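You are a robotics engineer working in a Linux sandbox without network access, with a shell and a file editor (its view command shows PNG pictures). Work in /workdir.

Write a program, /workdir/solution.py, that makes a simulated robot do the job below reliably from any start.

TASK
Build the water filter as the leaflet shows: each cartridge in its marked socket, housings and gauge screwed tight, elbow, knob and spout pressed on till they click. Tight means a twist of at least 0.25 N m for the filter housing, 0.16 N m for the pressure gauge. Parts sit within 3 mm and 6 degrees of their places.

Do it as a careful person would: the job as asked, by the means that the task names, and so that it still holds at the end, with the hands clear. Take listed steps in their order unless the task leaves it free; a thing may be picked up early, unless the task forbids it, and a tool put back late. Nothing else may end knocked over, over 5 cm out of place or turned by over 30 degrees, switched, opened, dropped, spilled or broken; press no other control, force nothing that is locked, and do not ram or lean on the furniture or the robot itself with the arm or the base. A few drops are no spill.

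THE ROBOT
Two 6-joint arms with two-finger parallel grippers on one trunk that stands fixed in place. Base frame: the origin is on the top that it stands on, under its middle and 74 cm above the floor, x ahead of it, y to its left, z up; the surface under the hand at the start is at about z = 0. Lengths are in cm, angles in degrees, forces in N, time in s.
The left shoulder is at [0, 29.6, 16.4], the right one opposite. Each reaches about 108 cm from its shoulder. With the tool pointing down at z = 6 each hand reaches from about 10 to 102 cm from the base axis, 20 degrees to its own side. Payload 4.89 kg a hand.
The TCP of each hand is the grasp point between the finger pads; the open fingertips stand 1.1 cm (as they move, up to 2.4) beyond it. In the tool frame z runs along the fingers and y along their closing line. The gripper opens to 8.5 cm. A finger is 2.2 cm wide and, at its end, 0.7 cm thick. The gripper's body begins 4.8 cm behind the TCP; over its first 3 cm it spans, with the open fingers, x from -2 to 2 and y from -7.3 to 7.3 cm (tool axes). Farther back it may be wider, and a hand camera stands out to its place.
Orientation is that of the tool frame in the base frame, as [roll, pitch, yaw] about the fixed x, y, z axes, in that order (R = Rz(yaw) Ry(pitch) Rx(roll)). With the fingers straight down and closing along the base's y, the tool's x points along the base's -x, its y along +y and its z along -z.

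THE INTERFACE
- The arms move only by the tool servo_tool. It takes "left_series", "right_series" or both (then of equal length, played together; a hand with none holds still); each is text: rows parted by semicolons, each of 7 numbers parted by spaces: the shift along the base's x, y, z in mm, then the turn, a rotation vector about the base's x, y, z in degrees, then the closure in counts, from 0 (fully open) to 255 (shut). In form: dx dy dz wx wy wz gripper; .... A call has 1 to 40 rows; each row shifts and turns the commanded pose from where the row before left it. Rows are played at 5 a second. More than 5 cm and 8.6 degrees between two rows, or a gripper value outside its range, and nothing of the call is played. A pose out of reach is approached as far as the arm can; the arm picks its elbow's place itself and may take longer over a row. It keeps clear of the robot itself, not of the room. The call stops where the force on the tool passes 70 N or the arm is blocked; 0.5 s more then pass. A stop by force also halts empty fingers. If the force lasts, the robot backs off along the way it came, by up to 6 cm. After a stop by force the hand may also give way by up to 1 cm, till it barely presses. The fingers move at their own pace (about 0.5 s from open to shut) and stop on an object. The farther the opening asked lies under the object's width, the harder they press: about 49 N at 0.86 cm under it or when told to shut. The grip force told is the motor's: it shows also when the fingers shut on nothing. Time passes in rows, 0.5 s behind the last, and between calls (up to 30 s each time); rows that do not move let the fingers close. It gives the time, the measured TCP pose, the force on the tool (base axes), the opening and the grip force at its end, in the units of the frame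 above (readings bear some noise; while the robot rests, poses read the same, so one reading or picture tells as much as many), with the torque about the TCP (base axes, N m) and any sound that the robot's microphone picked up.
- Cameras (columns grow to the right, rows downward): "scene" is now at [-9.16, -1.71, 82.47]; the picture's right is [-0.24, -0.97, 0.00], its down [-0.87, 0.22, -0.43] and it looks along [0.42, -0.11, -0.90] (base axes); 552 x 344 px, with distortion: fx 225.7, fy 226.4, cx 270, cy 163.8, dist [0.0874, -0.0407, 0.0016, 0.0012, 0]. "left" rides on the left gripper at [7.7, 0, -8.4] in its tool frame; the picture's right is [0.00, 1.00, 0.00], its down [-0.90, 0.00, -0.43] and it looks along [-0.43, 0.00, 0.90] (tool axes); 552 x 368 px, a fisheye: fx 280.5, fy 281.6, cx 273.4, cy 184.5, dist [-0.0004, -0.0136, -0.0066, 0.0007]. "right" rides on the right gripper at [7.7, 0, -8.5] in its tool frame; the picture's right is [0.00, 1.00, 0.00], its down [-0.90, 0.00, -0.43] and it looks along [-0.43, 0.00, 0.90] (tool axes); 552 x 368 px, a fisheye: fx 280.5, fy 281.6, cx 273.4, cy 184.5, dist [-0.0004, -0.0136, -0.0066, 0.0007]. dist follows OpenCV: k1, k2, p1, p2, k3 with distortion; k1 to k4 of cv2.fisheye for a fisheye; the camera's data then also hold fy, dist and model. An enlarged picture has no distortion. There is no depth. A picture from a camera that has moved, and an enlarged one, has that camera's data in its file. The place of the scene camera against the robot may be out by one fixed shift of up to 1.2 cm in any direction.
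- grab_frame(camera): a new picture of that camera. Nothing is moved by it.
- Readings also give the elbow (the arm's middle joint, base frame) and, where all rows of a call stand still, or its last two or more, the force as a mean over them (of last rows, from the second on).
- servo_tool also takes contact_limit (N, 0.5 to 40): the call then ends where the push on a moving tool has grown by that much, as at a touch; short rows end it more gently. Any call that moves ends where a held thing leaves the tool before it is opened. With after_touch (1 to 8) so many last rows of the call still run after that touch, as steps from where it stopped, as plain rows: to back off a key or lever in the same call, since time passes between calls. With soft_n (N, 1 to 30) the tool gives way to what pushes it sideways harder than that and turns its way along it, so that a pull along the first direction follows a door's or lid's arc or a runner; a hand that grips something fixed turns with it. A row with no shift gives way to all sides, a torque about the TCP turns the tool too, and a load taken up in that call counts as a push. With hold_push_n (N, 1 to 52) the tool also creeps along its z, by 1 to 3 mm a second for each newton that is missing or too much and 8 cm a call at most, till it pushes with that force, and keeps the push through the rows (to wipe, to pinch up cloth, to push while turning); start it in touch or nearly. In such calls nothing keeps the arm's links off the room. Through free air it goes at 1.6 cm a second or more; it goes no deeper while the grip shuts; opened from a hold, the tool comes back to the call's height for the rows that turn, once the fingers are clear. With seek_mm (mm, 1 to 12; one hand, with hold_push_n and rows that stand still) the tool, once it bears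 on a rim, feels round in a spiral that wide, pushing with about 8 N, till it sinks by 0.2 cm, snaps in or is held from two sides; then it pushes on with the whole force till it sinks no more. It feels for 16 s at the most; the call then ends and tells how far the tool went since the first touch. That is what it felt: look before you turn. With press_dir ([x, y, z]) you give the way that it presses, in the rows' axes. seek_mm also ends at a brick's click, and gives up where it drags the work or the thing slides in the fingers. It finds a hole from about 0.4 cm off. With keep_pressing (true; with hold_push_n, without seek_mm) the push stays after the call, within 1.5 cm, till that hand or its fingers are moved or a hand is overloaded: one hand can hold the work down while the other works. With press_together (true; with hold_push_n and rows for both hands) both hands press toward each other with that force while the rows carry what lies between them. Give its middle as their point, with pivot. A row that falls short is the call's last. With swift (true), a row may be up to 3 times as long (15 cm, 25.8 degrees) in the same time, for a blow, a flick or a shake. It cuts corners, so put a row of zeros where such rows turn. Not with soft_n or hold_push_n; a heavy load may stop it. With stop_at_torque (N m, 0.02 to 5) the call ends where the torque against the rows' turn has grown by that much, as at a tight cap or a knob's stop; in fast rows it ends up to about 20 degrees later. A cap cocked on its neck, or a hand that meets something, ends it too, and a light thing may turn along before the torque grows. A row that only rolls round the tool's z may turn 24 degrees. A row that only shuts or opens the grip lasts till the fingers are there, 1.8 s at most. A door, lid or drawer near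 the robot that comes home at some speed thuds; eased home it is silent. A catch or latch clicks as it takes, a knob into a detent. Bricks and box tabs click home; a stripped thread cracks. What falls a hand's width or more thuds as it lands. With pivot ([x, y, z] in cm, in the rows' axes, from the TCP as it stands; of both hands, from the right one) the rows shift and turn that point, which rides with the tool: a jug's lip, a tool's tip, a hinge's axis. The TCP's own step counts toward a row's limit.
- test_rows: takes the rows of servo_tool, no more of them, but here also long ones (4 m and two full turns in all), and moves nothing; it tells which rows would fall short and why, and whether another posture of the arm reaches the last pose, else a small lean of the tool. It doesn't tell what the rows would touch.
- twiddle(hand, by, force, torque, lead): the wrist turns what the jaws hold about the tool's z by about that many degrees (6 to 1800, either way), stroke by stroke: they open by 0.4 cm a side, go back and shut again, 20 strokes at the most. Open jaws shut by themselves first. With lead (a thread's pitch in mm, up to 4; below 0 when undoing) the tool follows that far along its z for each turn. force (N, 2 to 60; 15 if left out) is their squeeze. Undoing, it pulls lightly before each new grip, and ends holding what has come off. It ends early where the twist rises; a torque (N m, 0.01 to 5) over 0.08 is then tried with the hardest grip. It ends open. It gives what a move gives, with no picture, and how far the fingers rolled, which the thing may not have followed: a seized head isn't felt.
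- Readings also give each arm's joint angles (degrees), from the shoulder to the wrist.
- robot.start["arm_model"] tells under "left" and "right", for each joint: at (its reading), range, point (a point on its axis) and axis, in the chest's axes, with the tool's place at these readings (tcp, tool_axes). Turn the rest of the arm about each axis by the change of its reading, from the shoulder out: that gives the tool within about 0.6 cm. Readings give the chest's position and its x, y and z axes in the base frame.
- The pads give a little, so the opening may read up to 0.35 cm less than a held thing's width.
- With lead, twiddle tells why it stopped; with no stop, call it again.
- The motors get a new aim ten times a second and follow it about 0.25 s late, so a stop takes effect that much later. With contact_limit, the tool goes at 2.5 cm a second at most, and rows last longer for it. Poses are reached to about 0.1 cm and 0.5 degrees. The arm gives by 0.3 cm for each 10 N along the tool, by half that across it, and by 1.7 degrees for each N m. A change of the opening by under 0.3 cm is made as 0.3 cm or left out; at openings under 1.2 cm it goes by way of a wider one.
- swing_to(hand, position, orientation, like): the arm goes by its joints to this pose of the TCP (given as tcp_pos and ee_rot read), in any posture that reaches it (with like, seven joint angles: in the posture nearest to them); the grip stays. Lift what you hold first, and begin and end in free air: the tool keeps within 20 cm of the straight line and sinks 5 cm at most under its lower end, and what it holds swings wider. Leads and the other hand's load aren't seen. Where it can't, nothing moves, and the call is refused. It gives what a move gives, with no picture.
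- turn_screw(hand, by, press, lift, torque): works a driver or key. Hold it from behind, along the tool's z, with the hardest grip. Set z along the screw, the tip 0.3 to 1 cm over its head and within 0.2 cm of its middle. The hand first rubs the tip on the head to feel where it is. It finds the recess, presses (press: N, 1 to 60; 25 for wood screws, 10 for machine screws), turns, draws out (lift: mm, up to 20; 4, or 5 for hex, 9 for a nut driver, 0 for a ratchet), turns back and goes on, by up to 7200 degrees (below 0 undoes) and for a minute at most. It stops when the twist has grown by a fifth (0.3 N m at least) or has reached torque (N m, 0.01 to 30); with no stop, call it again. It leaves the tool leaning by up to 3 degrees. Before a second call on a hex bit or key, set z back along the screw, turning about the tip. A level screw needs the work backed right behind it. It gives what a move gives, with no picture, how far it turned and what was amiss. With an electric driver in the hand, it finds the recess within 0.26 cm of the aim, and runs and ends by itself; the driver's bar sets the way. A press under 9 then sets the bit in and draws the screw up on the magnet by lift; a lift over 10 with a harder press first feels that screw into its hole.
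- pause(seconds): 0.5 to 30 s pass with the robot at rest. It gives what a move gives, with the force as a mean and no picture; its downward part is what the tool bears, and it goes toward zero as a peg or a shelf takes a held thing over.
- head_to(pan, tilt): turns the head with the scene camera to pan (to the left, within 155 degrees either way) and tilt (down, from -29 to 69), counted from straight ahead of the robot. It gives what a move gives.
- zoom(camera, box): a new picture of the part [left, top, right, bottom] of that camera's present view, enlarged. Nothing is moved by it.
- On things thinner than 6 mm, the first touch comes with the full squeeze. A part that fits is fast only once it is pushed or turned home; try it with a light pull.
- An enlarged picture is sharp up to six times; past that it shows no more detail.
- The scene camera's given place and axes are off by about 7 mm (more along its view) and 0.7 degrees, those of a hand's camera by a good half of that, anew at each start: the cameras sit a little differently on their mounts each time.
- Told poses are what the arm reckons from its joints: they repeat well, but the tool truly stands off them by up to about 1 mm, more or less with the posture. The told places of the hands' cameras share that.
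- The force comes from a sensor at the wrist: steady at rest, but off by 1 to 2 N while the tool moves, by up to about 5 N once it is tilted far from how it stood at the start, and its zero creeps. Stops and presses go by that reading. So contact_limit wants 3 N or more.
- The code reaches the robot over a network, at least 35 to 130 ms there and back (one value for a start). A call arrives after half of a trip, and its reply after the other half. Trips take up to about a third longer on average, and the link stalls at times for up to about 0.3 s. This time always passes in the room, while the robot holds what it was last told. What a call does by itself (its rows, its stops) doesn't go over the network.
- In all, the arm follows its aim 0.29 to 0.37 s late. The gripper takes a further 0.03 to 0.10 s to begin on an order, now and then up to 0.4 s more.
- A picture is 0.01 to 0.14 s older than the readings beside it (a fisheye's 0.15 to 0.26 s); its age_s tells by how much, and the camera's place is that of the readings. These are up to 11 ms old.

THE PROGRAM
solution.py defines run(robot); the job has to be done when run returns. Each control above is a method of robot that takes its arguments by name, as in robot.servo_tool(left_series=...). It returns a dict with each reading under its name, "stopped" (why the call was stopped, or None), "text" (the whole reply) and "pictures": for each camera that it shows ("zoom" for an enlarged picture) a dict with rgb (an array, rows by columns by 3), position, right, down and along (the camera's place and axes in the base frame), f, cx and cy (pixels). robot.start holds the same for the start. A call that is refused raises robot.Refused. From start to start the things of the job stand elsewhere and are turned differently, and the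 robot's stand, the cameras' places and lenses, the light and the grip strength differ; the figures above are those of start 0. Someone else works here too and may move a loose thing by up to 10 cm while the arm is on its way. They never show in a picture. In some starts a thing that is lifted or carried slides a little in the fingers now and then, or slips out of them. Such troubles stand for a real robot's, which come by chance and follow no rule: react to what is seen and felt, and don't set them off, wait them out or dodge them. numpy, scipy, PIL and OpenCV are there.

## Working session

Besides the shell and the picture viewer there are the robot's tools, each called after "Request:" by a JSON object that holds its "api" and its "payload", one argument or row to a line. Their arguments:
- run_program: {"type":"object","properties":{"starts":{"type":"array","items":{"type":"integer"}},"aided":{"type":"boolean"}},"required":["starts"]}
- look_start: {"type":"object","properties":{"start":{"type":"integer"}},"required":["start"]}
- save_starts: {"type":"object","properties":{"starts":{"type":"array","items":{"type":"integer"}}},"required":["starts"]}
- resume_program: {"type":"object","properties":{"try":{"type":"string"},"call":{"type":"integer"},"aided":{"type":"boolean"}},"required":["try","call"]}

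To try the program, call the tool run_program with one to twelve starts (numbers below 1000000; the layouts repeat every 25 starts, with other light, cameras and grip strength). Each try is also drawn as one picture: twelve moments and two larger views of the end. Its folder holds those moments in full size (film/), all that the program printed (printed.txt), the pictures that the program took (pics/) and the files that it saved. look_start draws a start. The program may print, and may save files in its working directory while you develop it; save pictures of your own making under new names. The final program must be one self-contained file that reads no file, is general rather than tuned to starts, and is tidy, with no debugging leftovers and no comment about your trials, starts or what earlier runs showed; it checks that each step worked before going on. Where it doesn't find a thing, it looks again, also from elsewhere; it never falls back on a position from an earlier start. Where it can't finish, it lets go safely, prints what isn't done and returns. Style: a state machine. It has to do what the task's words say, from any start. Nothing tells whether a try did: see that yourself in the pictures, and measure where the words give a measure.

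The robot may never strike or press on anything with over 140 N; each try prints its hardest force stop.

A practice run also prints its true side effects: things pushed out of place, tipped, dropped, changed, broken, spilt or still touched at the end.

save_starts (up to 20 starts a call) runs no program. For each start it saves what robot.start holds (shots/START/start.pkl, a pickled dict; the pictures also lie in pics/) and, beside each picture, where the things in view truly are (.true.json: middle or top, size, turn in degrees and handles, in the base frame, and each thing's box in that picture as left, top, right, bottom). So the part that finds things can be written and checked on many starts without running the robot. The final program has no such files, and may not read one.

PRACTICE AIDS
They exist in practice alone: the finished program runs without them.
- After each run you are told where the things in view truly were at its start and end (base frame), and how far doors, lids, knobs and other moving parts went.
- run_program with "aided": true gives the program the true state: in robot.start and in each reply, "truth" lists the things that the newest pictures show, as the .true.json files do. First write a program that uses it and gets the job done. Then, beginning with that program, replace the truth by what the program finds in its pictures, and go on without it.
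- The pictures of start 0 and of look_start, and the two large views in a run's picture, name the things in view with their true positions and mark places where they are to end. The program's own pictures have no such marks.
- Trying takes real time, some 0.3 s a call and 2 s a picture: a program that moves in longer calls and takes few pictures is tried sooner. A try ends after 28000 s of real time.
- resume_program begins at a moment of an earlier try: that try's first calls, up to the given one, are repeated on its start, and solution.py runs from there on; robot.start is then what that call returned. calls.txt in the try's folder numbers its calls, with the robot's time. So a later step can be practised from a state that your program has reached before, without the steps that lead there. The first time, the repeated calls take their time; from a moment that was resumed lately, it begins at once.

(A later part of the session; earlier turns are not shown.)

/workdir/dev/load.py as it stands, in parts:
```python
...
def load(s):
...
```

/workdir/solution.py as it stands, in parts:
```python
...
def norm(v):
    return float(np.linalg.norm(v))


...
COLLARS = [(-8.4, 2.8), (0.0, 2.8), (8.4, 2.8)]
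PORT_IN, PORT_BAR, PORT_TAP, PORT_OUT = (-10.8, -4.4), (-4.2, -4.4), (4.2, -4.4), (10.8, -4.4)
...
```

```bash
cd /workdir && sed -n 1,75p src/g_grips.py && ls runs/052_start250/film | tail -5
```

```text
# ----------------------------------------------------------------------------
# The steps of the leaflet, the ways to hold each part, and the choice among them
# ----------------------------------------------------------------------------
class Step:
    """A part, its place on the base, the heights of its foot there and how it is made fast.

    From the rim on it may meet the base; below entered it is in its seat; at home it is all the way down."""

    def __init__(self, kind, spot, rim, entered, home, fastening, yaw=0.0, tight=None):
        self.kind, self.spot, self.rim, self.entered, self.home = kind, spot, rim, entered, home
        self.fastening, self.yaw, self.tight = fastening, yaw, tight

    def seat(self, base, height):
        return base.T @ twist([*self.spot, height, 0, 0, self.yaw])

    def top(self, base):
        """The part's highest point when it is home."""
        x, z = TOPS[self.kind]
        return apply(self.seat(base, self.home), [x, 0, z])


STEPS = [
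    *[Step("gasket", collar, 4.5, 4.7, 3.0, "strip down") for collar in COLLARS],
    *[Step(kind, collar, 4.5, 4.15, 3.0, "press") for kind, collar in zip(CARTRIDGES, COLLARS)],
    *[Step("housing", collar, 4.5, 4.42, 3.47, "screw", tight=0.25) for collar in COLLARS],
    Step("strainer", PORT_IN, 4.5, 4.2, 3.0, "press"),
    Step("elbow", PORT_IN, 5.6, 5.1, 4.5, "click", yaw=180.0),
    Step("gauge", PORT_BAR, 4.65, 4.45, 3.6, "screw", tight=0.16),
    Step("knob", PORT_TAP, 5.0, 4.95, 3.8, "click"),
    Step("spout", PORT_OUT, 5.3, 4.8, 3.9, "click"),
]

# For each way of coming at a part: its width there, the height of the hold on it, and how far the fingertips pass that.
HOLDS = {
    "gasket": {"top": (0.67, 0.25, 0.2)},
    **{kind: {"top": (3.6, 9.0, 1.5), "side": (3.5, 4.5, 1.2)} for kind in CARTRIDGES},
    "housing": {"top": (5.74, 9.2, 0.9), "side": (5.75, 4.5, 1.3), "foot": (5.9, 0.7, 1.3)},
    "strainer": {"top": (1.2, 2.2, 0.5), "side": (1.2, 0.0, 0.3), "ends": (2.6, 1.3, 0.3)},
    "elbow": {"top": (2.0, 2.1, 0.6), "side": (2.0, -0.1, 0.45), "foot": (2.0, 0.5, 0.5), "ends": (3.0, 1.5, 0.45),
              "arm": (1.5, 2.1, 0.4), "span": (3.62, 2.1, 0.3)},
    "gauge": {"top": (3.8, 2.0, 0.7), "side": (3.8, 1.3, 1.2), "foot": (3.8, 1.6, 0.6)},
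    "knob": {"top": (2.8, 2.0, 0.8), "side": (2.8, 1.4, 0.8), "foot": (2.8, 1.7, 0.5)},
    "spout": {"top": (0.86, 6.4, 0.85), "side": (1.8, 1.2, 0.5), "neck": (0.86, 5.4, 0.3)},
}
OFF_AXIS = {("gasket", "top"): (0, 2.6), ("elbow", "top"): (0.4, 0), ("elbow", "arm"): (2.2, 0), ("elbow", "span"): (0.81, 0)}
WAYS = {"top": [(-EZ, EY)], "foot": [(EZ, EX)],  # the fingers' direction and their closing line
        **dict.fromkeys(("side", "neck", "span"), [(EY, EX), (-EY, EX)]),
        **dict.fromkeys(("ends", "arm"), [(EY, EZ), (-EY, EZ)])}
LEANS = (0, 12, -12, 22, -22, 32, -32, 45, -45)  # about the closing line
SKEWS = (0, 25, -25)  # about the upright; the shutting fingers turn a lying part square to themselves
HANDOVER_COST, ASIDE_COST = 40.0, 400.0
TIP_SLACK = 0.2  # so much short of a hold the fingertips may come down on the table
STANDOFF = 8.0  # how far back each hand stands before and after a handover


class Grip:
    """A way to hold a part: T is the tool's pose in the part's frame."""

    def __init__(self, T, width, way, lean, skew):
        pinch = width < 0.7  # the limp gasket is pinched by its wall
        self.T, self.width, self.way, self.skew = T, width, way, skew
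        self.cost = lean * lean / 25 + 100 * (pinch and lean != 0) + 60 * (way in ("neck", "span")) + 8 * abs(skew)
        self.opening = 1.6 if pinch else width + 1.6 + abs(skew) / 20
        self.squeeze = width - 0.32 if pinch else max(width - 1.0, 0.0)

    def points(self, gap):
        """The hand's balls in the part's frame, here and on its straight way in."""
        balls = hand_balls(round(gap, 1))
        spots = [apply(self.T, balls[:, :3] - back * EZ) for back in (0, 1, 2, 4)]
        return np.vstack(spots), np.tile(balls[:, 3], len(spots))


@functools.lru_cache(maxsize=None)
07_1106s.png
08_1307s.png
09_1625s.png
10_1998s.png
11_2268s.png
```

View /workdir/runs/052_start268/film.png

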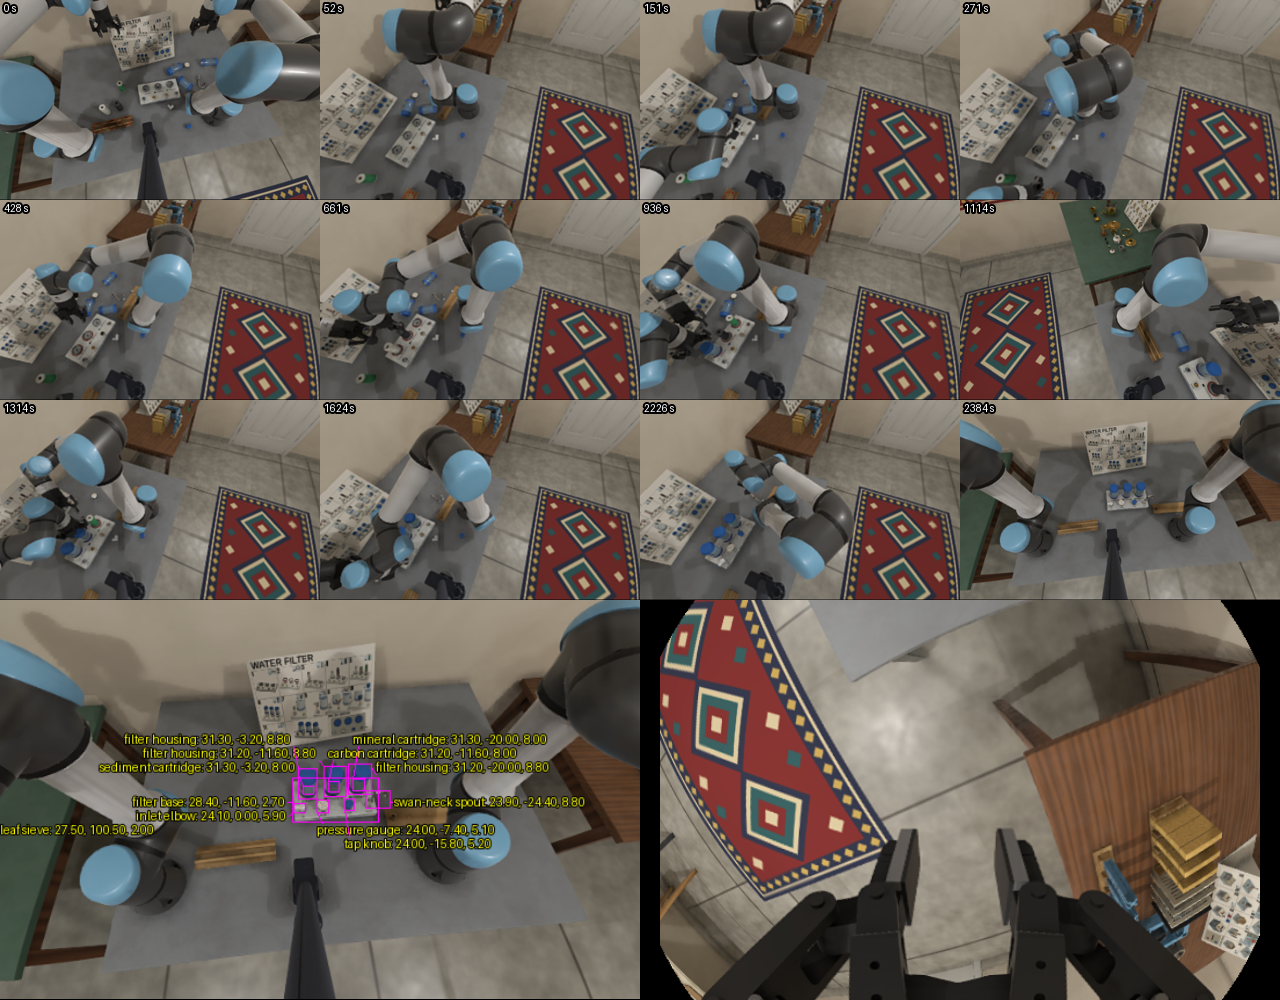

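```bash
cd /workdir && cat > /tmp/meas.py <<'EOF'
import numpy as np
exec(open('solution.py').read().split("class Job")[0])
R={
250:((41.2,-20.3,81),dict(g=[(39.8,-11.6,3.2),(38.6,-19.9,3.2),(37.2,-28.2,3.2)],c=[(37.2,-28.1,8),(38.6,-19.9,8),(40,-11.6,8.1)],h=[(39.8,-11.6,8.8),(37.1,-28.2,8.8),(38.5,-19.9,8.8)],s=[(43.8,-31.7,4.3)],e=(43.7,-32.5,5.9,81),ga=(44.9,-25.2,5.1),k=(46.3,-16.9,5.2),sp=(47.7,-8.4,8.8,80))),
252:((26.1,1.5,4),dict(g=[(34.3,4.9,3.2),(25.8,4.2,3.2),(17.5,3.7,3.2)],c=[(17.5,3.7,8),(25.9,4.4,8),(34.3,4.9,8)],h=[(34.3,4.9,8.8),(17.5,3.6,8.8),(25.9,4.3,8.8)],s=[],e=(14.9,-3.8,5.9,5),ga=(22.3,-3.2,5.1),k=(30.6,-2.6,5.2),sp=(39.2,-1.8,8.8,7))),
254:((35.7,-6.8,-89),dict(g=[(38.6,-15.3,3.2),(38.5,-6.7,3.2),(38.4,1.6,3.2)],c=[(38.4,1.5,8),(38.4,-6.7,8),(38.7,-15.2,8)],h=[(38.3,1.6,8.8),(38.5,-6.8,8.8),(38.6,-15.2,8.8)],s=[(31.1,3.8,4.3)],e=(31.1,4.7,5.9,-90),ga=(31.2,-2.7,5.1),k=(31.3,-11.1,5.2),sp=(31.5,-19.7,8.8,-88))),
256:((34.8,3.1,-135),dict(g=[(31,-4.8,3.2),(36.8,1.1,3.2),(42.7,7.1,3.2)],c=[(42.8,7,8),(36.9,1.1,8),(31,-4.9,8)],h=[(42.7,7.1,8.8),(30.9,-4.9,8.8),(36.8,1.1,8.8)],s=[],e=(39.8,14.4,5.9,-136),ga=(34.6,9.2,5.1),k=(28.7,3.2,5.2),sp=(22.7,-3,8.8,-134))),
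258:((32.2,-3.7,-87),dict(g=[(35.4,-11.9,3.2)],c=[(34.6,4.9,8),(34.9,-3.6,8),(35.4,-12,8)],h=[(34.5,4.8,8.8),(35,-3.6,8.8),(35.4,-12,8.8)],s=[(27.2,6.8,4.3)],e=(27.2,7.6,5.9,-88),ga=(27.6,.2,5.1),k=(28,-8.1,5.2),sp=(28.5,-16.8,8.8,-86))),
260:((30.8,-6.8,-88),dict(g=[(33.9,-15,3.2),(33.6,-6.7,3.2),(33.4,1.6,3.2)],c=[(33.4,1.7,8),(33.6,-6.7,8),(33.8,-15.1,8)],h=[(33.9,-15.1,8.8),(33.6,-6.7,8.8),(33.4,1.7,8.8)],s=[(26.2,3.9,4.3)],e=(26.1,4.7,5.9,-90),ga=(26.3,-2.7,5.1),k=(26.6,-11.1,5.2),sp=(26.8,-19.7,8.8,-88))),
262:((35.3,-3.5,-179),dict(g=[(27,-6.4,3.2),(35.4,-6.3,3.2),(43.7,-6,3.2)],c=[(43.8,-6.1,8),(35.4,-6.2,8),(27,-6.5,8)],h=[(35.3,-6.3,8.8),(26.9,-6.5,8.8),(43.7,-6.1,8.8)],s=[(45.9,1.2,4.3)],e=(46.8,1.2,5.9,180),ga=(39.4,1,5.1),k=(31,.8,5.2),sp=(22.3,.6,8.8,-178))),
264:((29.8,-17.3,-90),dict(g=[(32.7,-25.8,3.2)],c=[(32.6,-9,8),(32.7,-17.4,8),(32.7,-25.7,8)],h=[(32.6,-17.3,8.8),(32.6,-8.9,8.8),(32.7,-25.7,8.8)],s=[(25.3,-6.6,4.3)],e=(25.3,-5.8,5.9,-90),ga=(25.4,-13.2,5.1),k=(25.4,-21.6,5.2),sp=(25.6,-30.2,8.8,-88))),
266:((34.6,9.3,-90),dict(g=[(37.5,.9,3.2),(37.4,9.3,3.2)],c=[(37.5,17.7,8),(37.4,9.3,8),(37.4,.9,8)],h=[(37.4,17.7,8.8),(37.4,9.3,8.8),(37.4,.9,8.8)],s=[(30.3,20.1,4.3)],e=(30.2,20.9,5.9,-91),ga=(30.2,13.5,5.1),k=(30.2,5.1,5.2),sp=(30.1,-3.6,8.8,-91))),
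268:((28.4,-11.6,-90),dict(g=[(31.1,-20.1,3.2)],c=[(31.3,-3.2,8),(31.2,-11.6,8),(31.3,-20,8)],h=[(31.2,-11.6,8.8),(31.3,-3.2,8.8),(31.2,-20,8.8)],s=[],e=(24.1,0,5.9,-90),ga=(24,-7.4,5.1),k=(24,-15.8,5.2),sp=(23.9,-24.4,8.8,-91)))}
print(COLLARS,PORT_IN,PORT_BAR,PORT_TAP,PORT_OUT)
w=lambda a:(a+180)%360-180
for s,((x,y,a),d) in R.items():
    c,si=np.cos(np.radians(a)),np.sin(np.radians(a))
    loc=lambda p:np.array([[c,si],[-si,c]])@(np.array(p[:2])-[x,y])
    near=lambda p:min(norm(loc(p)-np.array(k)) for k in COLLARS)
    o=[near(p) for p in d['g']+d['h']]+[norm(loc(p)-np.array(k)) for p,k in zip(d['c'],COLLARS)]+[norm(loc(p)-np.array(PORT_IN)) for p in d['s']]+[norm(loc(d['ga'])-PORT_BAR),norm(loc(d['k'])-PORT_TAP)]
    print(s,'worst mm %.1f'%(10*max(o)),'elbow',(loc(d['e'])-PORT_IN).round(2),w(d['e'][3]-a),'spout',(loc(d['sp'])-PORT_OUT).round(2),w(d['sp'][3]-a),'gaskets listed',len(d['g']),'strainer listed',len(d['s']))
EOF
OMP_NUM_THREADS=1 python /tmp/meas.py; ls runs/052_start268/pics | wc -l; ls runs/052_start268/pics | head -4; ls runs/052_start268/pics | tail -3; cat dev/w.py | head -80
```

```text
[(-8.4, 2.8), (0.0, 2.8), (8.4, 2.8)] (-10.8, -4.4) (-4.2, -4.4) (4.2, -4.4) (10.8, -4.4)
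250 worst mm 2.5 elbow [-0.86  0.02] 0 spout [ 1.97 -0.16] -1 gaskets listed 3 strainer listed 1
252 worst mm 1.4 elbow [-0.74 -0.11] 1 spout [2.04 0.19] 3 gaskets listed 3 strainer listed 0
254 worst mm 1.6 elbow [-0.78  0.  ] -1 spout [ 2.02 -0.02] 1 gaskets listed 3 strainer listed 1
256 worst mm 1.8 elbow [-0.73 -0.05] -1 spout [2.07 0.16] 1 gaskets listed 3 strainer listed 0
258 worst mm 1.1 elbow [-0.75 -0.  ] -1 spout [2.09 0.02] 1 gaskets listed 1 strainer listed 1
260 worst mm 1.8 elbow [-0.86  0.1 ] -2 spout [ 1.95 -0.05] 0 gaskets listed 3 strainer listed 1
262 worst mm 1.7 elbow [-0.78 -0.1 ] -1 spout [2.13 0.07] 1 gaskets listed 3 strainer listed 1
264 worst mm 1.4 elbow [-0.7 -0.1] 0 spout [2.1 0.2] 2 gaskets listed 1 strainer listed 1
266 worst mm 1.0 elbow [-0.8 -0. ] -1 spout [ 2.1 -0.1] -1 gaskets listed 2 strainer listed 1
268 worst mm 1.4 elbow [-0.8  0.1] 0 spout [ 2.  -0.1] -1 gaskets listed 1 strainer listed 0
526
000_left.json
000_left.png
000_right.json
000_right.png
948_zoom.png
949_zoom.json
949_zoom.png


# ---- development wrapper: logs, state snapshots, resume ----
import pickle,time,traceback,os,sys,io
RESUME=None
NAMES={'base':'filter base','gasket':'rubber gasket','sediment':'sediment cartridge','carbon':'carbon cartridge','mineral':'mineral cartridge','housing':'filter housing','strainer':'mesh strainer','elbow':'inlet elbow','gauge':'pressure gauge','knob':'tap knob','spout':'swan-neck spout','leaflet':'water filter leaflet','rest':'gasket rest','board':'fittings board'}
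np.set_printoptions(suppress=True,precision=2,linewidth=200)
class Counted:
    def __init__(s,robot,n=0): s._r=robot; s.n=n; s.start=robot.start; s.Refused=robot.Refused; s.pics=0
    def __getattr__(s,k):
        if k.startswith('_'): raise AttributeError(k)
        f=getattr(s._r,k)
        def g(**a):
            s.n+=1; r=f(**a); s.last=r
            if k=='servo_tool': trace(s,a,r)
            return r
        return g
LOG=None
def log(*a): print(*a,file=LOG,flush=True)
def trace(s,a,r):
    h='left' if 'left_series' in a else 'right'; o={k:v for k,v in a.items() if 'series' not in k and k!='press_dir'}
    ex=[x.replace(' the force on the tool changed by as much as was asked; the commanded pose now lies on the row\'s line, as far along as',' touch')[:170] for x in r['text'].split('\n') if not x.startswith(('time:','left_','right_','chest','head pan','left joints','right joints'))]
    log('      #%d %s n%d'%(s.n,h[0],a[h+'_series'].count(';')+1),*['%s=%s'%(k[:6],v) for k,v in o.items()],r[h+'_tcp_pos'],r[h+'_ee_rot'],'F',r[h+'_force'],'T',r[h+'_ft_torque'],'g',r[h+'_finger_gap'],r[h+'_grasp_force'],ex or '')
def err(rig,th):
    c=[t for t in rig.readings.get('truth') or [] if t['name']==NAMES[th.kind]]
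    if not c: return ''
    t=min(c,key=lambda t:norm(t['centre']-th.centre)); return 'err %s'%(th.centre-t['centre'])
def spy(cls,name,show):
    f=getattr(cls,name)
    def g(s,*a,**k):
        pre=show(s,a,None,None); r=f(s,*a,**k); log('   ',name,'#%d'%s.rig.robot.n,show(s,a,r,pre)); return r
    setattr(cls,name,g)
def dd(A,B): a,b=difference(A,B); return '%s %s'%(a,b.round(1))
spy(Eyes,'follow',lambda s,a,r,p: a[0].T.copy() if p is None else '%s %.2f views %d at %s moved %s %s'%(a[0].kind,r,len(a[1]),a[0].centre,dd(p,a[0].T),err(s.rig,a[0])))
spy(Eyes,'weigh_up',lambda s,a,r,p: s.rig.load[a[0]][1].copy() if p is None else '%.2f views %d in-hand change %s foot %s %s'%(r,len(a[1]),dd(p,s.rig.load[a[0]][1]),s.rig.load[a[0]][0].T[:3,3],err(s.rig,s.rig.load[a[0]][0])))
spy(Eyes,'anchor',lambda s,a,r,p: s.base.T.copy() if p is None else '%.2f moved %s nudges %s %s'%(r,dd(p,s.base.T),[str(apply(v.carrier@inv(v.tools[v.camera.name]),s.rig.tool(a[0][0].camera.name)[:3,3]*[1,1,0]+4*EZ)-s.rig.tool(a[0][0].camera.name)[:3,3]*[1,1,0]-4*EZ) for v in a[0]],err(s.rig,s.base)))
spy(Eyes,'fit_mount',lambda s,a,r,p: 1 if p is None else '%s %.2f error %s base %s'%(a[0],r,dd(np.eye(4),s.cameras[a[0]].error),a[1].centre))
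spy(Eyes,'seating',lambda s,a,r,p: 1 if p is None else '%s %.2f views %d off %s %s'%(a[0].kind,r[0],len(a[1]),dd(a[0].T,r[1]),err(s.rig,a[0])))
spy(Job,'lift_off',lambda s,a,r,p: 1 if p is None else 'high %.2f'%r)
spy(Eyes,'forget',lambda s,a,r,p: 1 if p is None else '%s %s %s'%(a[0].kind,a[0].centre,err(s.rig,a[0])))
spy(Planner,'pick',lambda s,a,r,p: 1 if p is None else r and '%s %s lean %.0f on %s'%(r[0],r[1].way,(25*r[1].cost)**.5,r[3]))
spy(Planner,'meeting',lambda s,a,r,p: 1 if p is None else r and 'lean %.0f at %s'%((25*r[0].cost)**.5,r[1][:3,3]))
spy(Job,'push',lambda s,a,r,p: 1 if p is None else '%s N foot %.2f (entered %.2f home %.2f) click %s'%(a[0],s.part.T[2,3],s.step.entered,s.step.home,s.rig.clicked))
spy(Job,'tighten',lambda s,a,r,p: 1 if p is None else str(r))
_find=find
def find(kind,*a,**k):
    t=time.process_time(); r=_find(kind,*a,**k); log('    find',kind,['%.2f %s'%(s,apply(T,SHAPES[kind].centre).round(1)) for s,T in r[:5 if KIT[kind]>1 else 3]],'%.0fs'%(time.process_time()-t)); return r
class Pick(pickle.Pickler):
    def persistent_id(s,o):
        if isinstance(o,Counted): return 'robot'
        if isinstance(o,Shape): return ('shape',[k for k,v in SHAPES.items() if v is o][0])
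        if isinstance(o,Step): return ('step',STEPS.index(o))
        if isinstance(o,type) and o.__name__ in globals() and globals()[o.__name__] is o: return ('class',o.__name__)
        if isinstance(o,View):
            if not hasattr(o,'file'):
                o.file=os.path.abspath('view_%d_%d.pkl'%(o.call,id(o)%1000))
                pickle.dump({k:(cv2.imencode('.png',v)[1] if k=='rgb' else v) for k,v in o.__dict__.items() if k not in('camera','colours','edge_distance','range')},open(o.file,'wb'))
            return ('view',os.path.basename(o.file),o.camera)
class Unpick(pickle.Unpickler):
    def persistent_load(s,p):
        if p=='robot': return s.robot
        if p[0]=='view':
            v=View.__new__(View); v.__dict__.update(pickle.load(open([d+'/'+p[1] for d in s.dirs if os.path.exists(d+'/'+p[1])][0],'rb'))); v.rgb=cv2.imdecode(v.rgb,-1); v.camera=p[2]; del v.file; return v
        return {'shape':SHAPES,'step':STEPS,'class':globals()}[p[0]][p[1]]
RECENT=[]
_vinit=View.__init__
def vinit(s,picture,camera): _vinit(s,picture,camera); s.call=camera.rig.robot.n; s.truth=camera.rig.readings.get('truth'); RECENT.append(s)
View.__init__=vinit
def snapshot(job,name):
    keep=job.rig.readings; job.rig.readings={k:v for k,v in keep.items() if k!='pictures'}; job.recent=list(RECENT); RECENT.clear()
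    lenses={c:c.lens for c in (*job.eyes.cameras.values(),job.eyes.head)}
    for c,l in lenses.items(): c.lens=dict(l,rgb=np.zeros(l['rgb'].shape[:2]+(0,)))
    Pick(open('state_%d_%s.pkl'%(job.rig.robot.n,name),'wb')).dump(job); job.rig.readings=keep
def restore(folder,call,name,robot):
    import glob
    d=(glob.glob('/workdir/runs/%s'%folder) or glob.glob('/workdir/runs/%s*'%folder))[0]; u=Unpick(open(glob.glob('%s/state_%d_%s.pkl'%(d,call,name))[0],'rb')); u.robot=robot; u.dirs=[d]; return u.load()
STATES=[k for k in 'check_shoulders survey next_step locate pick pass_over set_aside carry aim insert strip_down align take_out press_by_stem press screw inspect tick_off recover search finish give_up make_room draw_clear refind_base take_stock'.split() if hasattr(Job,k)]
def logged(name):
    f=getattr(Job,name)
    def g(s):
```

```bash
cd /workdir && cat runs/052_start268/pics/949_zoom.json | tr -d ' \n' | cut -c1-500; echo; cat > /tmp/hid.py <<'EOF'
import json,glob,os,numpy as np,cv2,sys
B={252:(26.1,1.5,4),256:(34.8,3.1,-135),258:(32.2,-3.7,-87),264:(29.8,-17.3,-90),266:(34.6,9.3,-90),268:(28.4,-11.6,-90)}
def pics(s):
    out=[]
    for f in glob.glob('runs/052_start%d/pics/*_zoom.json'%s):
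        out.append((int(os.path.basename(f).split('_')[0]),f,json.load(open(f))))
    return sorted(out)
def world(s,p):
    x,y,a=B[s];c,si=np.cos(np.radians(a)),np.sin(np.radians(a))
    return np.array([x+c*p[0]-si*p[1],y+si*p[0]+c*p[1],p[2]])
def proj(j,P):
    d=P-np.array(j['position']);z=d@j['along']
    return j['cx']+j['f']*(d@j['right'])/z,j['cy']+j['f']*(d@j['down'])/z,z
for s in B:
    L=pics(s)
    for name,p in (('c1',(-8.4,2.8,3.2)),('c2',(0,2.8,3.2)),('c3',(8.4,2.8,3.2)),('in',(-10.8,-4.4,5))):
        ns=[n for n,f,j in L if (lambda u,v,z:z>0 and z<40 and abs(u-276)<110 and abs(v-184)<110)(*proj(j,world(s,p)))]
        print(s,name,ns)
EOF
python /tmp/hid.py | cut -c1-260
```

```text
{"position":[24.18,14.9,25.16],"right":[-0.0052,0.6686,-0.7436],"down":[0.9819,0.1439,0.1224],"along":[0.1888,-0.7296,-0.6573],"f":1721.1,"cx":410.1,"cy":646.5,"age_s":0.225}

252 c1 [83, 91, 94, 101, 173, 180, 181, 182, 222, 223, 229, 332, 333, 334, 338, 339, 340, 380, 381, 388, 428, 434, 436, 496, 497, 498, 505, 506, 507, 595, 596, 604, 605, 779, 780, 785, 841, 890, 891, 897, 898, 1034, 1041]
252 c2 [91, 96, 99, 221, 228, 230, 253, 272, 273, 278, 279, 297, 332, 333, 339, 380, 381, 382, 387, 388, 389, 427, 428, 434, 436, 496, 498, 581, 584, 595, 596, 597, 604, 605, 606, 690, 691, 696, 697, 841, 890, 897, 898, 1033, 1034, 1040, 1041, 1135, 1136, 1143
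252 c3 [96, 272, 278, 280, 298, 317, 320, 380, 381, 427, 429, 433, 434, 435, 595, 597, 690, 691, 692, 696, 697, 698, 1033, 1041, 1135, 1136, 1137, 1143, 1144, 1146]
252 in [83, 88, 94, 101, 222, 332, 333, 338, 381, 428, 496, 497, 505, 595, 779, 780, 785, 786, 787, 788, 842, 843, 848, 850, 861, 862, 890, 891, 1034]
256 c1 [87, 92, 101, 131, 132, 133, 177, 178, 179, 187, 347, 348, 349, 356, 357, 358, 397, 398, 511, 512, 513, 517, 518, 519, 609, 610, 611, 782, 783, 789, 846, 847, 893, 899]
256 c2 [87, 89, 101, 110, 131, 148, 153, 256, 258, 264, 347, 348, 356, 357, 396, 397, 398, 404, 405, 406, 447, 448, 511, 512, 518, 595, 599, 609, 610, 611, 615, 616, 617, 684, 687, 698, 699, 700, 846, 893, 894, 899, 1055]
256 c3 [89, 107, 110, 256, 257, 263, 265, 281, 300, 302, 306, 308, 396, 397, 404, 446, 447, 448, 452, 453, 454, 512, 609, 610, 615, 698, 699, 700, 704, 705, 706, 894, 900, 1055, 1057, 1063, 1117, 1118, 1119, 1123]
256 in [104, 131, 156, 159, 177, 178, 185, 186, 207, 348, 349, 511, 512, 517, 518, 782, 783, 791, 792, 846, 847, 848, 854, 867, 893]
258 c1 [95, 107, 132, 133, 134, 138, 139, 140, 141, 306, 307, 308, 314, 315, 316, 358, 359, 367, 408, 415, 417, 457, 460, 472, 473, 474, 481, 482, 483, 560, 573, 574, 580, 581, 789, 797, 855, 904, 905]
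258 c2 [89, 105, 133, 182, 191, 193, 212, 307, 308, 357, 358, 359, 366, 367, 368, 407, 408, 414, 415, 417, 457, 460, 472, 473, 481, 482, 573, 574, 575, 580, 581, 582, 706, 707, 713, 714, 789, 855, 903, 1035, 1091, 1092]
258 c3 [91, 113, 183, 184, 192, 251, 260, 262, 265, 267, 287, 357, 366, 407, 409, 414, 415, 416, 573, 574, 575, 706, 707, 708, 713, 714, 715, 789, 1034, 1042, 1091, 1092, 1101]
258 in [95, 98, 107, 133, 134, 162, 306, 307, 317, 358, 367, 408, 457, 460, 472, 473, 474, 482, 573, 690, 707, 788, 789, 796, 798, 855, 856, 861, 862, 863, 903, 1078, 1092]
264 c1 [134, 135, 141, 142, 143, 165, 185, 278, 279, 280, 287, 288, 289, 328, 329, 334, 441, 442, 443, 447, 448, 449, 533, 534, 541, 783, 784, 802, 833]
264 c2 [92, 99, 106, 135, 184, 185, 192, 193, 194, 278, 279, 280, 328, 329, 330, 334, 335, 336, 377, 441, 442, 447, 533, 534, 535, 541, 542, 543, 638, 643, 783, 831, 1034, 1038, 1041, 1092]
264 c3 [95, 99, 115, 184, 191, 233, 240, 328, 329, 330, 376, 377, 381, 382, 533, 534, 535, 543, 638, 639, 643, 644, 1034, 1038, 1041, 1092]
264 in [109, 135, 136, 278, 279, 287, 288, 441, 442, 448, 533, 718, 719, 727, 728, 784, 785, 789, 790, 791, 792, 803, 831, 832, 838]
266 c1 [94, 96, 105, 208, 209, 210, 217, 237, 385, 386, 387, 391, 392, 393, 430, 436, 545, 546, 547, 552, 553, 554, 555, 700, 701, 702, 802, 893, 956, 974, 1001, 1183]
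266 c2 [87, 94, 103, 110, 256, 263, 264, 265, 284, 385, 386, 430, 432, 436, 437, 438, 478, 486, 487, 545, 546, 552, 553, 700, 701, 702, 707, 708, 709, 713, 714, 715, 801, 802, 809, 810, 812, 956, 999, 1183, 1244, 1245]
266 c3 [90, 256, 257, 263, 264, 283, 302, 310, 335, 431, 432, 478, 480, 486, 487, 488, 700, 701, 707, 708, 713, 714, 801, 802, 803, 809, 810, 811, 1000, 1184, 1244, 1245, 1250, 1251, 1253]
266 in [96, 105, 208, 216, 236, 385, 386, 391, 545, 546, 552, 641, 702, 892, 893, 898, 900, 901, 956, 957, 960, 961, 974, 975, 999, 1183]
268 c1 [134, 135, 136, 141, 143, 145, 278, 279, 280, 285, 286, 287, 325, 326, 332, 459, 472, 473, 474, 478, 479, 480, 625, 626, 631, 632, 708, 722, 804, 811, 866, 891, 939]
268 c2 [86, 93, 101, 109, 135, 183, 185, 189, 191, 278, 279, 285, 288, 325, 326, 327, 332, 333, 334, 412, 472, 473, 478, 625, 626, 627, 631, 632, 633, 721, 722, 727, 728, 804, 866, 872, 937, 1115, 1121, 1192]
268 c3 [89, 109, 183, 189, 212, 233, 236, 240, 242, 279, 326, 327, 411, 412, 415, 416, 625, 626, 627, 721, 723, 727, 729, 1115, 1192]
268 in [103, 134, 135, 141, 278, 279, 286, 472, 473, 481, 625, 626, 722, 804, 805, 806, 811, 813, 868, 872, 874, 878, 880, 892, 937, 1116, 1180]
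```

```bash
cd /workdir && cat >> /tmp/hid.py <<'EOF'
print('---')
def crop(s,n,pts,size):
    f,j=[(f,j) for k,f,j in pics(s) if k==n][0]; im=cv2.imread(f[:-4]+'png')
    U=np.array([proj(j,world(s,p))[:2] for p in pts]); z=proj(j,world(s,np.mean(pts,0)))[2]
    c=(U.min(0)+U.max(0))/2; h=size*j['f']/z/2
    M=np.array([[160/h,0,160-c[0]*160/h],[0,160/h,160-c[1]*160/h]]); o=cv2.warpAffine(im,M,(320,320),flags=cv2.INTER_AREA)
    cv2.putText(o,'%d #%d'%(s,n),(4,16),0,.55,(0,255,255),2); return o
C=[(-8.4,2.8,3.5),(8.4,2.8,3.5)]; I=[(-10.8,-4.4,5.5)]
ims=[crop(258,407,C,26),crop(258,408,C,26),crop(264,376,C,26),crop(264,377,C,26),crop(266,478,C,26),crop(266,480,C,26),crop(268,411,C,26),crop(268,412,C,26),
 crop(252,842,I,9),crop(256,847,I,9),crop(268,868,I,9),crop(268,866,I,9)]
cv2.imwrite('/tmp/m.png',np.vstack([np.hstack(ims[k:k+4]) for k in (0,4,8)]))
EOF
python /tmp/hid.py | tail -1
```

```text
---
```

View /tmp/m.png

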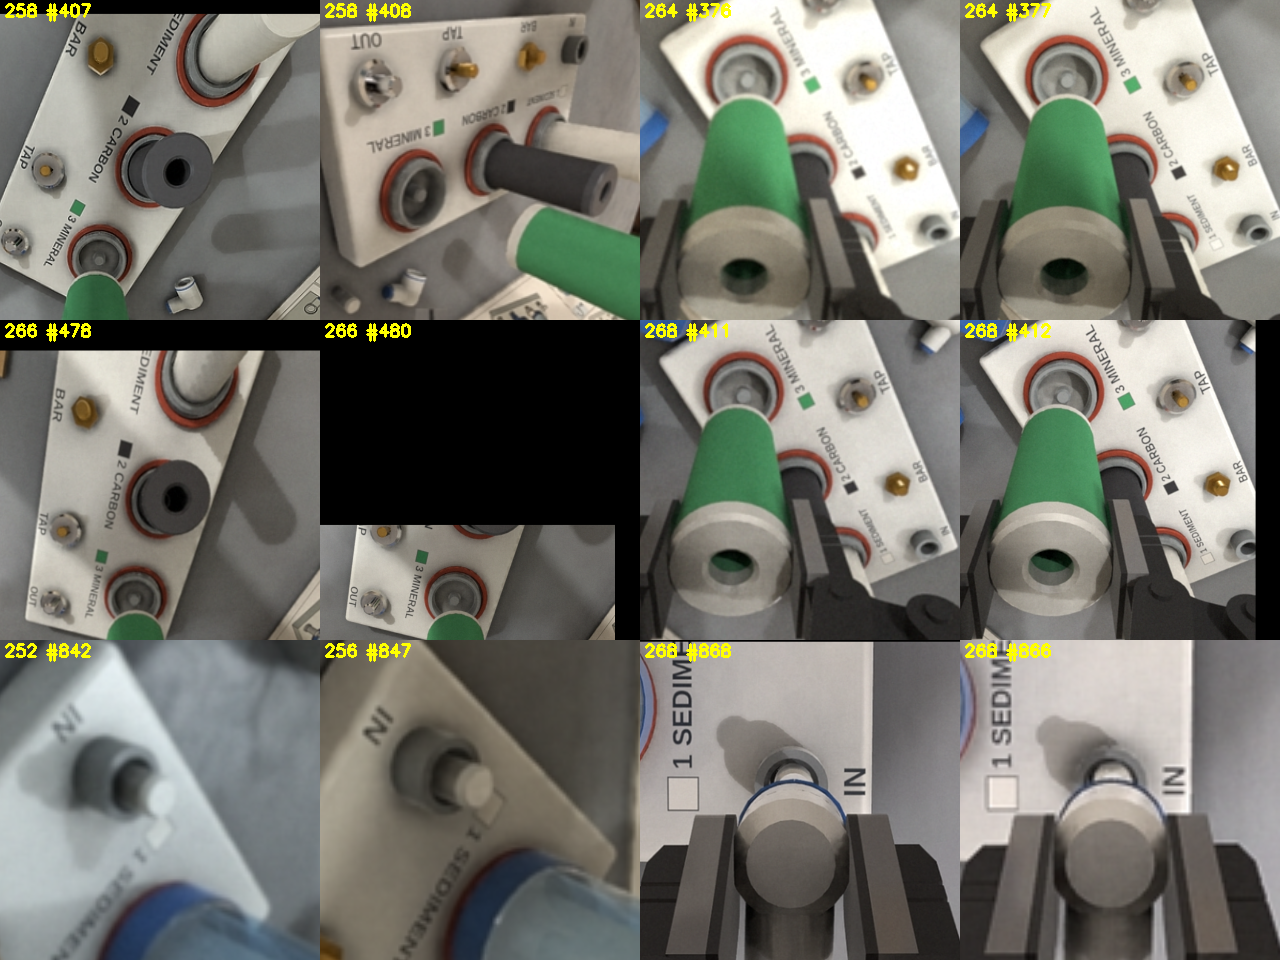

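```bash
cd /workdir && cp solution.py /tmp/solution_052.py && rm -rf /tmp/src_052 && cp -r src /tmp/src_052 && cat src/b_z_parts.py | sed -n 60,115p && cat src/f_match.py
```

```text
def stand_shape():
    """The foot of the robot's camera pole."""
    shape = Shape().box([-2.2, 0, 10.2], [9.8, 2.8, 1.4], "black")
    return shape.lathe([0, 0, 0], EZ, [(5.3, 0), (5.3, 5), (4.6, 5), (4.6, 7), (3, 7), (3, 10)], "black")


SHAPES = {kind: shape.finish() for kind, shape in {
    "base": base_shape(),
    "gasket": turned_part([(2.45, 0), (2.95, 0), (2.95, 0.5), (2.45, 0.5), (2.45, 0)], "red"),
    "sediment": cartridge_shape("white", "white"),
    "carbon": cartridge_shape("black", "slate"),
    "mineral": cartridge_shape("green", "white"),
    "housing": turned_part([(0, 9.9), (2.45, 9.9), (2.45, 8.2, "clear"), (2.45, 1.4, "blue"), (2.45, 0), (2.95, 0),
                            (2.95, 1.4), (2.75, 1.4, "clear"), (2.75, 8.2, "blue"), (2.87, 8.2), (2.87, 10.05),
                            (2.42, 10.55), (0, 10.7)], "blue"),
    "strainer": turned_part([(0, 0), (0.5, 0), (0.6, 0.1), (0.6, 0.3, "grey"), (0.6, 2.3, "white"), (0.6, 2.5), (0.5, 2.6),
                             (0, 2.6)], "white"),
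    "elbow": elbow_shape(),
    "gauge": turned_part([(0, 0), (0.88, 0), (0.88, 0.92, "chrome"), (1.65, 0.92), (1.9, 1.2), (1.9, 2.8), (1.72, 3.0, "white"),
                          (0, 3.0)], "brass"),
    "knob": turned_part([(0, 0), (1.18, 0), (1.18, 1.5), (1.4, 1.5), (1.4, 2.5), (1.1, 2.8), (0, 2.8)], "blue"),
    "spout": spout_shape(),
    "rest": rest_shape(),
    "board": board_shape(),
    "leaflet": leaflet_shape(),
    "stand": stand_shape(),
}.items()}


class Thing:
    """Something on the table or in a hand, at pose T."""

    def __init__(self, kind, T):
        self.kind, self.T, self.shape = kind, T, SHAPES[kind]
        self.doubt = 0.0  # how far from there it may be

    @property
    def centre(self):
        return apply(self.T, self.shape.centre)

    def distance(self, points):
        return self.shape.distance(apply(inv(self.T), points))


TOPS = {"gasket": (0, 0.5), "sediment": (0, 10), "carbon": (0, 10), "mineral": (0, 10), "housing": (0, 10.7),
        "strainer": (0, 2.6), "elbow": (0, 3.0), "gauge": (0, 3.0), "knob": (0, 2.8), "spout": (2.25, 9.88)}  # x and z
CARTRIDGES = ("sediment", "carbon", "mineral")
FLATS = {"base": PLATE, "board": 1.0, "rest": 1.5}  # things that others may rest on, and how high
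UPRIGHT, LYING, UPTURNED = np.eye(3), rot([90, 0, 0]), rot([180, 0, 0])
RESTS = {kind: [UPRIGHT, LYING, UPTURNED] for kind in SHAPES}  # the ways a thing can rest, the usual ones first
RESTS.update(gasket=[UPRIGHT], elbow=[rot([-90, 0, 0]) @ rot([0, 0, 6.5]), LYING @ rot([0, 0, -6.5]), UPRIGHT, UPTURNED],
             gauge=[UPRIGHT, rot([50, 0, 0]), LYING, UPTURNED], knob=[UPRIGHT, rot([82, 0, 0]), LYING, UPTURNED],
             spout=[rot([94.3, 0, 0]) @ rot([0, 0, -3]), rot([-94.3, 0, 0]) @ rot([0, 0, 3])])
USUAL_RESTS = {"housing": 2}
FACING = {"leaflet": range(-120, -59, 4)}  # the leaflet stands behind the work and faces the robot


# ----------------------------------------------------------------------------
# Finding: shapes are matched to the edges and colours of views, then fitted to the edges
# ----------------------------------------------------------------------------
# Poses are in the base frame or, where a holder is named, in that hand's tool frame.
def to_camera(view, holder):
    return inv(view.T) @ view.tools[holder] if holder else inv(view.T)


def mean_of(values, counted):
    return (values * counted).sum(1) / (counted.sum(1) + 1e-6)


def likeness(shape, poses, views, tolerance, holder=None, whole=False, stride=1, lenient=False):
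    """How well the shape, at each of the poses, explains the views: 0 to 1. With whole, glimpses count for little."""
    total, weight = np.zeros((2, len(poses)))
    spreads = LENIENT_SPREADS if holder or lenient else SPREADS
    for view in views:
        C = to_camera(view, holder)
        centres = apply(C, poses[:, :3, :3] @ shape.centre + poses[:, :3, 3])
        size = np.array(view.rgb.shape[1::-1]) / 2
        reach = 0.5 * shape.reach * view.f / np.maximum(centres[:, 2:], 1)
        inside = np.flatnonzero((np.abs(view.pixels(centres) - size) < size + reach).all(1) & (centres[:, 2] > 4))
        local = (C @ poses[inside]).astype(np.float32)
        directions = (-(centres[inside, None].astype(np.float32) @ local[:, :3, :3])[:, 0] @ DIRECTIONS.T).argmax(1)
        for direction in np.unique(directions):
            chosen = directions == direction
            R, shift = local[chosen, :3, :3].transpose(0, 2, 1), local[chosen, None, :3, 3]
            points, tangents, spots, materials = (part[::stride] for part in shape.probes(direction))
            points, tangents = points @ R + shift, tangents @ R
            row, column, seen = view.shows(points)
            along = tangents[..., :2] * points[..., 2:] - points[..., :2] * tangents[..., 2:]
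            bins = np.rint(np.arctan2(along[..., 1], along[..., 0]) * 8 / np.pi).astype(int) % 8
            off = view.edge_distance[bins, row, column] / (1.5 + tolerance * view.f / np.maximum(points[..., 2], 1))
            edges, share = mean_of(np.maximum(1 - off * off, 0), seen), seen.mean(1) ** (3 if whole else 1)
            row, column, seen = view.shows(spots @ R + shift)
            odd = (view.colours[row >> 1, column >> 1] - view.camera.table - LOOKS[materials]) / spreads[materials]
            colours = mean_of(1 / (1 + ((odd * odd).sum(-1) / 8) ** 2), seen)
            total[inside[chosen]] += share * edges * colours
            weight[inside[chosen]] += share
    return total / (weight + min(0.2, 2 / shape.reach))


def jiggled(shape, poses, spread, count, random):
    """Each pose, and copies of it that are shifted and turned about the shape's centre at random."""
    six = random.normal(size=(len(poses), count, 6)) * spread
    six[:, 0] = 0
    R = Rotation.from_rotvec(six[..., 3:].reshape(-1, 3), degrees=True).as_matrix().reshape(-1, count, 3, 3)
    new = np.repeat(poses[:, None], count, 1)
    centres = new[..., :3, :3] @ shape.centre + new[..., :3, 3] + six[..., :3]
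    new[..., :3, :3] = R @ new[..., :3, :3]
    new[..., :3, 3] = centres - new[..., :3, :3] @ shape.centre
    return new


def distinct(shape, poses, scores, apart, count):
    """The best poses that lie so far apart or face another way."""
    order = np.argsort(-scores)[:60 * count]
    marks = np.hstack([poses[order, :3, :3] @ shape.centre + poses[order, :3, 3],
                       poses[order, :3, 2] * apart, poses[order, :3, 0] * apart * (not shape.round)])
    kept, left = [], np.ones(len(order), bool)
    while left.any() and len(kept) < count:
        kept.append(order[left.argmax()])
        left &= np.linalg.norm(marks - marks[left.argmax()], axis=1) > apart
    return poses[kept]


def search(shape, poses, views, tolerance, spread, count, holder=None, whole=False):
    """Homes in from guesses that are good to a tolerance. Gives the best poses that differ."""
    random = np.random.default_rng(0)
    poses = distinct(shape, poses, likeness(shape, poses, views, tolerance, holder, whole), 1.5 * tolerance, 8 * count)
    for level, keep in ((0.7, 6), (0.5, 4), (0.35, 3), (0.25, 2), (0.15, 1.5), (0.1, 1)):
        tries = jiggled(shape, poses, level * np.asarray(spread), 50, random)
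        scores = likeness(shape, tries.reshape(-1, 4, 4), views, level * tolerance, holder, whole).reshape(len(poses), -1)
        poses = distinct(shape, tries[np.arange(len(poses)), scores.argmax(1)], scores.max(1), tolerance, int(keep * count))
    return poses


def edge_points(shape, T, view, radius, holder):
    """Outline points of the shape, and for each the plane through the eye in which the picture has its edge."""
    C = to_camera(view, holder) @ T
    points, tangents, weights = shape.edges(inv(C)[:3, 3], 160 + 24 * shape.reach)
    seen = view.shows(apply(C, points))[2]
    points, tangents, weights, whole = points[seen], tangents[seen], weights[seen], weights.sum()
    if len(points) < 8:
        return points[:0], points[:0], weights[:0]
    u = view.pixels(apply(C, points))
    along = unit(view.pixels(apply(C, points + 0.01 * tangents)) - u)
    normal = along[:, ::-1] * [1, -1]
    reach = 2 + radius * view.f / apply(C, shape.centre)[2]
    steps = np.arange(-int(reach) - 1.5, int(reach) + 1.6, 0.5)
    profile = 0
    for aside in (-2, 0, 2):
        grid = (u[:, None] + steps[:, None] * normal[:, None] + aside * along[:, None]).astype(np.float32)
        profile += cv2.remap(view.logs(), grid, None, cv2.INTER_LINEAR, borderMode=cv2.BORDER_REPLICATE) / 3
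    slope = np.linalg.norm(profile[:, 2:] - profile[:, :-2], axis=2)
    before, peak, after, steps = slope[:, :-2], slope[:, 1:-1], slope[:, 2:], steps[2:-2]
    merit = np.sqrt(peak.clip(0, 0.15)) * np.exp(-(steps / reach) ** 2) * ((peak >= before) & (peak > after) & (peak > 0.015))
    best = np.arange(len(u)), merit.argmax(1)
    offset = steps[best[1]] + 0.25 * ((before - after) / np.minimum(before - 2 * peak + after, -1e-6))[best].clip(-1, 1)
    found = u + offset[:, None] * normal
    planes = unit(np.column_stack([normal * view.f, ((view.middle - found) * normal).sum(1)]))
    return points, planes, weights / whole * (merit[best] > 0) * (peak[best] / 0.06).clip(0, 1)


def fit(shape, T, views, slack, radius=0.3, holder=None, calibrate=False, starts=None):
    """Fits the pose to the edges in the views. The slack tells how far (cm, degrees) it may be off in each way.

    With calibrate, the error of the views' camera is fitted too; starts are each view's own first poses."""
    first, camera = T, views[0].camera
    slack = np.concatenate([slack, [0.5] * 6 if calibrate else [1e-6] * 6])
    while radius > 0.04:
        found = [edge_points(shape, own, view, radius, holder) for view, own in zip(views, starts or [T] * len(views))]
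        for scale in (9.0, 9.0, 3.0, 1.0, 1.0) if starts else (2.0, 1.0, 1.0):
            centre = apply(T, shape.centre)
            away = np.concatenate([centre - apply(first, shape.centre), difference(first, T)[1],
                                   *difference(np.eye(4), camera.error if calibrate else np.eye(4))])
            stiffness, pull = np.diag(slack ** -2.0), -away / slack ** 2
            for view, (points, planes, weights) in zip(views, found):
                C, world = to_camera(view, holder), apply(T, points)
                local = apply(C, world)
                miss, push = (local * planes).sum(1), planes @ C[:3, :3]
                mount = camera.error @ view.told
                back, lever = -planes @ mount[:3, :3].T, apply(mount, local) - camera.error[:3, 3]
                J = np.hstack([push, np.radians(np.cross(world - centre, push)), back, np.radians(np.cross(lever, back))])
                noise = 0.02 + 0.3 * local[:, 2] / view.f
                weights = 20 * weights / noise ** 2 / (1 + (miss / (scale * (noise + radius / 4))) ** 2)
                stiffness, pull = stiffness + J.T @ (J * weights[:, None]), pull - J.T @ (weights * miss)
            step = np.linalg.solve(stiffness, pull)
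            T = shifted(turned(T, step[3:6], centre), step[:3])
            if calibrate:
                camera.error = shifted(turned(camera.error, step[9:]), step[6:9])
        radius, starts = radius * 0.62, None
    return pose(T[:3, 3], rot_between(first[:3, 2], T[:3, 2]) @ first[:3, :3]) if shape.round else T


def support(things, spots):
    """The height of what lies under spots [n, 2]: the table, or the flat of one of the things."""
    height = np.zeros(len(spots))
    for thing in things:
        local = apply(inv(thing.T), np.column_stack([spots, 0 * height]))
        if thing.kind in FLATS:
            inside = (np.abs(local[:, :2]) < thing.shape.boxes[0][1][:2]).all(1)
            height[inside] = FLATS[thing.kind]
    return height


def on_origin(shape, R):
    """The pose, turned by R, in which a shape touches the table with its centre over the origin."""
    return pose(-np.append((R @ shape.centre)[:2], (shape.skin @ R[2]).min()), R)


def end_for_end(shape, T):
    return T @ turned(np.eye(4), 180 * EX, shape.centre)


def rests(kind, T, things):
    """The poses near T in which a thing rests squarely on what is under it, the nearest first."""
    shape, R = SHAPES[kind], T[:3, :3]
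    ups = [unit(R[2] * [1, 1, 0]) * norm(rest[2, :2]) + rest[2, 2] * EZ if shape.round else rest[2] for rest in RESTS[kind]]
    ups.sort(key=lambda up: -R[2] @ up)
    centre = apply(T, shape.centre)
    poses = [turned(T, rotvec(rot_between(R @ up, EZ)), centre) for up in ups if up is ups[0] or R[2] @ up > 0.5]
    return [shifted(T, (support(things, centre[None, :2])[0] - apply(T, shape.skin)[:, 2].min()) * EZ) for T in poses]


def find(kind, views, spots, things, count=1, tumbled=False):
    """The likeliest poses of a thing that rests at one of the spots, with their likeness, best first."""
    shape = SHAPES[kind]
    tolerance = min(0.45 + 0.09 * shape.reach, 1.8)
    grid = tolerance * 1.1
    spots = np.unique(np.round(spots / grid), axis=0) * grid
    places = np.column_stack([spots, support(things, spots)])
    for thing in things:
        near = np.flatnonzero(np.linalg.norm(places - thing.centre, axis=1) < thing.shape.reach + 1)
        places = np.delete(places, near[thing.distance(places[near] + 0.2 * EZ) <= 0], 0)
    if not len(places) or not views:
        return []
    rests = []
    for R in RESTS[kind][:None if tumbled else USUAL_RESTS.get(kind, 1)]:
        steps = 1 if shape.round and abs(R[2, 2]) > 0.99 else int(4 * shape.reach / tolerance) + 4
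        rests += [on_origin(shape, rot([0, 0, yaw]) @ R) for yaw in FACING.get(kind, np.arange(steps) * 360 / steps)]
    poses, rough, total = np.zeros((0, 4, 4)), np.zeros(0), len(rests) * len(places)
    for batch in np.array_split(np.array(rests), min(total // 30000 + 1, len(rests))):
        batch = moved(batch[:, None], places).reshape(-1, 4, 4)
        rough = np.append(rough, likeness(shape, batch, views, tolerance, whole=True, stride=4))
        best = np.argsort(-rough)[:2000 + total // 50]
        poses, rough = np.vstack([poses, batch])[best], rough[best]
    turn = np.degrees(tolerance / shape.reach)
    loose = 0.0 if kind in FLATS or kind in FACING else 3.0 if tumbled else 1.0
    spread = [tolerance, tolerance, 0.5 * loose ** 0.5, 0.25 * turn * loose, 0.25 * turn * loose, turn]
    poses = search(shape, poses, views, tolerance, spread, count + 3, whole=True)
    slack = [1, 1, 0.02 + 0.3 * loose, 0.1 + 3 * loose, 0.1 + 3 * loose, 5]
    poses = np.array([fit(shape, T, showing(views, apply(T, shape.centre), shape.reach), slack, 0.15) for T in poses])
    scores = likeness(shape, poses, views, 0.06 + 0.01 * shape.reach, whole=True)
    return [(scores[k], poses[k]) for k in np.argsort(-scores)]


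def showing(views, point, reach):
    """The views whose pictures take in some of what lies within reach of a point."""
    def margin(view):
        local = apply(inv(view.T), point)
        size = np.array(view.rgb.shape[1::-1]) / 2
        return (size - np.abs(view.pixels(local) - size)).min() * max(local[2], 0.5) / view.f

    return [view for view in views if margin(view) > -reach / 2] or views[:1]


def sharp_likeness(shape, T, views, holder=None, lenient=False):
    return likeness(shape, T[None], views, 0.06 + 0.01 * shape.reach, holder, lenient=lenient)[0]


def mistaken(thing, views):
    """Whether a cartridge looks more like one of the other two."""
    return thing.kind in CARTRIDGES and thing.kind != max(CARTRIDGES, key=lambda kind: sharp_likeness(SHAPES[kind], thing.T, views))


def track(shape, T, views, spread, holder=None):
    """The likeness and the pose of a thing that is expected at T, give or take a spread (cm, degrees)."""
    def oddness(other):
        off = np.concatenate([apply(other, shape.centre) - apply(T, shape.centre), difference(T, other)[1]])
        return ((off / (spread + 0.05)) ** 2).sum()

    spread = np.asarray(spread, float)
    guesses = jiggled(shape, T[None], spread, 400, np.random.default_rng(0))[0]
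    starts = [T, *search(shape, guesses, views, max(0.6 * spread[:3].max(), 0.25), 0.6 * spread, 2, holder)]
    if holder and not shape.round:
        starts += [T @ twist([0, 0, 0, 0, 0, share * spread[5]]) for share in (-1, -0.5, 0.5, 1)]
    fits = [fit(shape, T, views, spread + 0.01, 0.15, holder, starts=[start] * len(views)) for start in starts]
    best = max(fits, key=lambda T: sharp_likeness(shape, T, views, holder, True) - (0.04 if holder else 0.01) * oddness(T))
    return sharp_likeness(shape, best, views, holder), best
```

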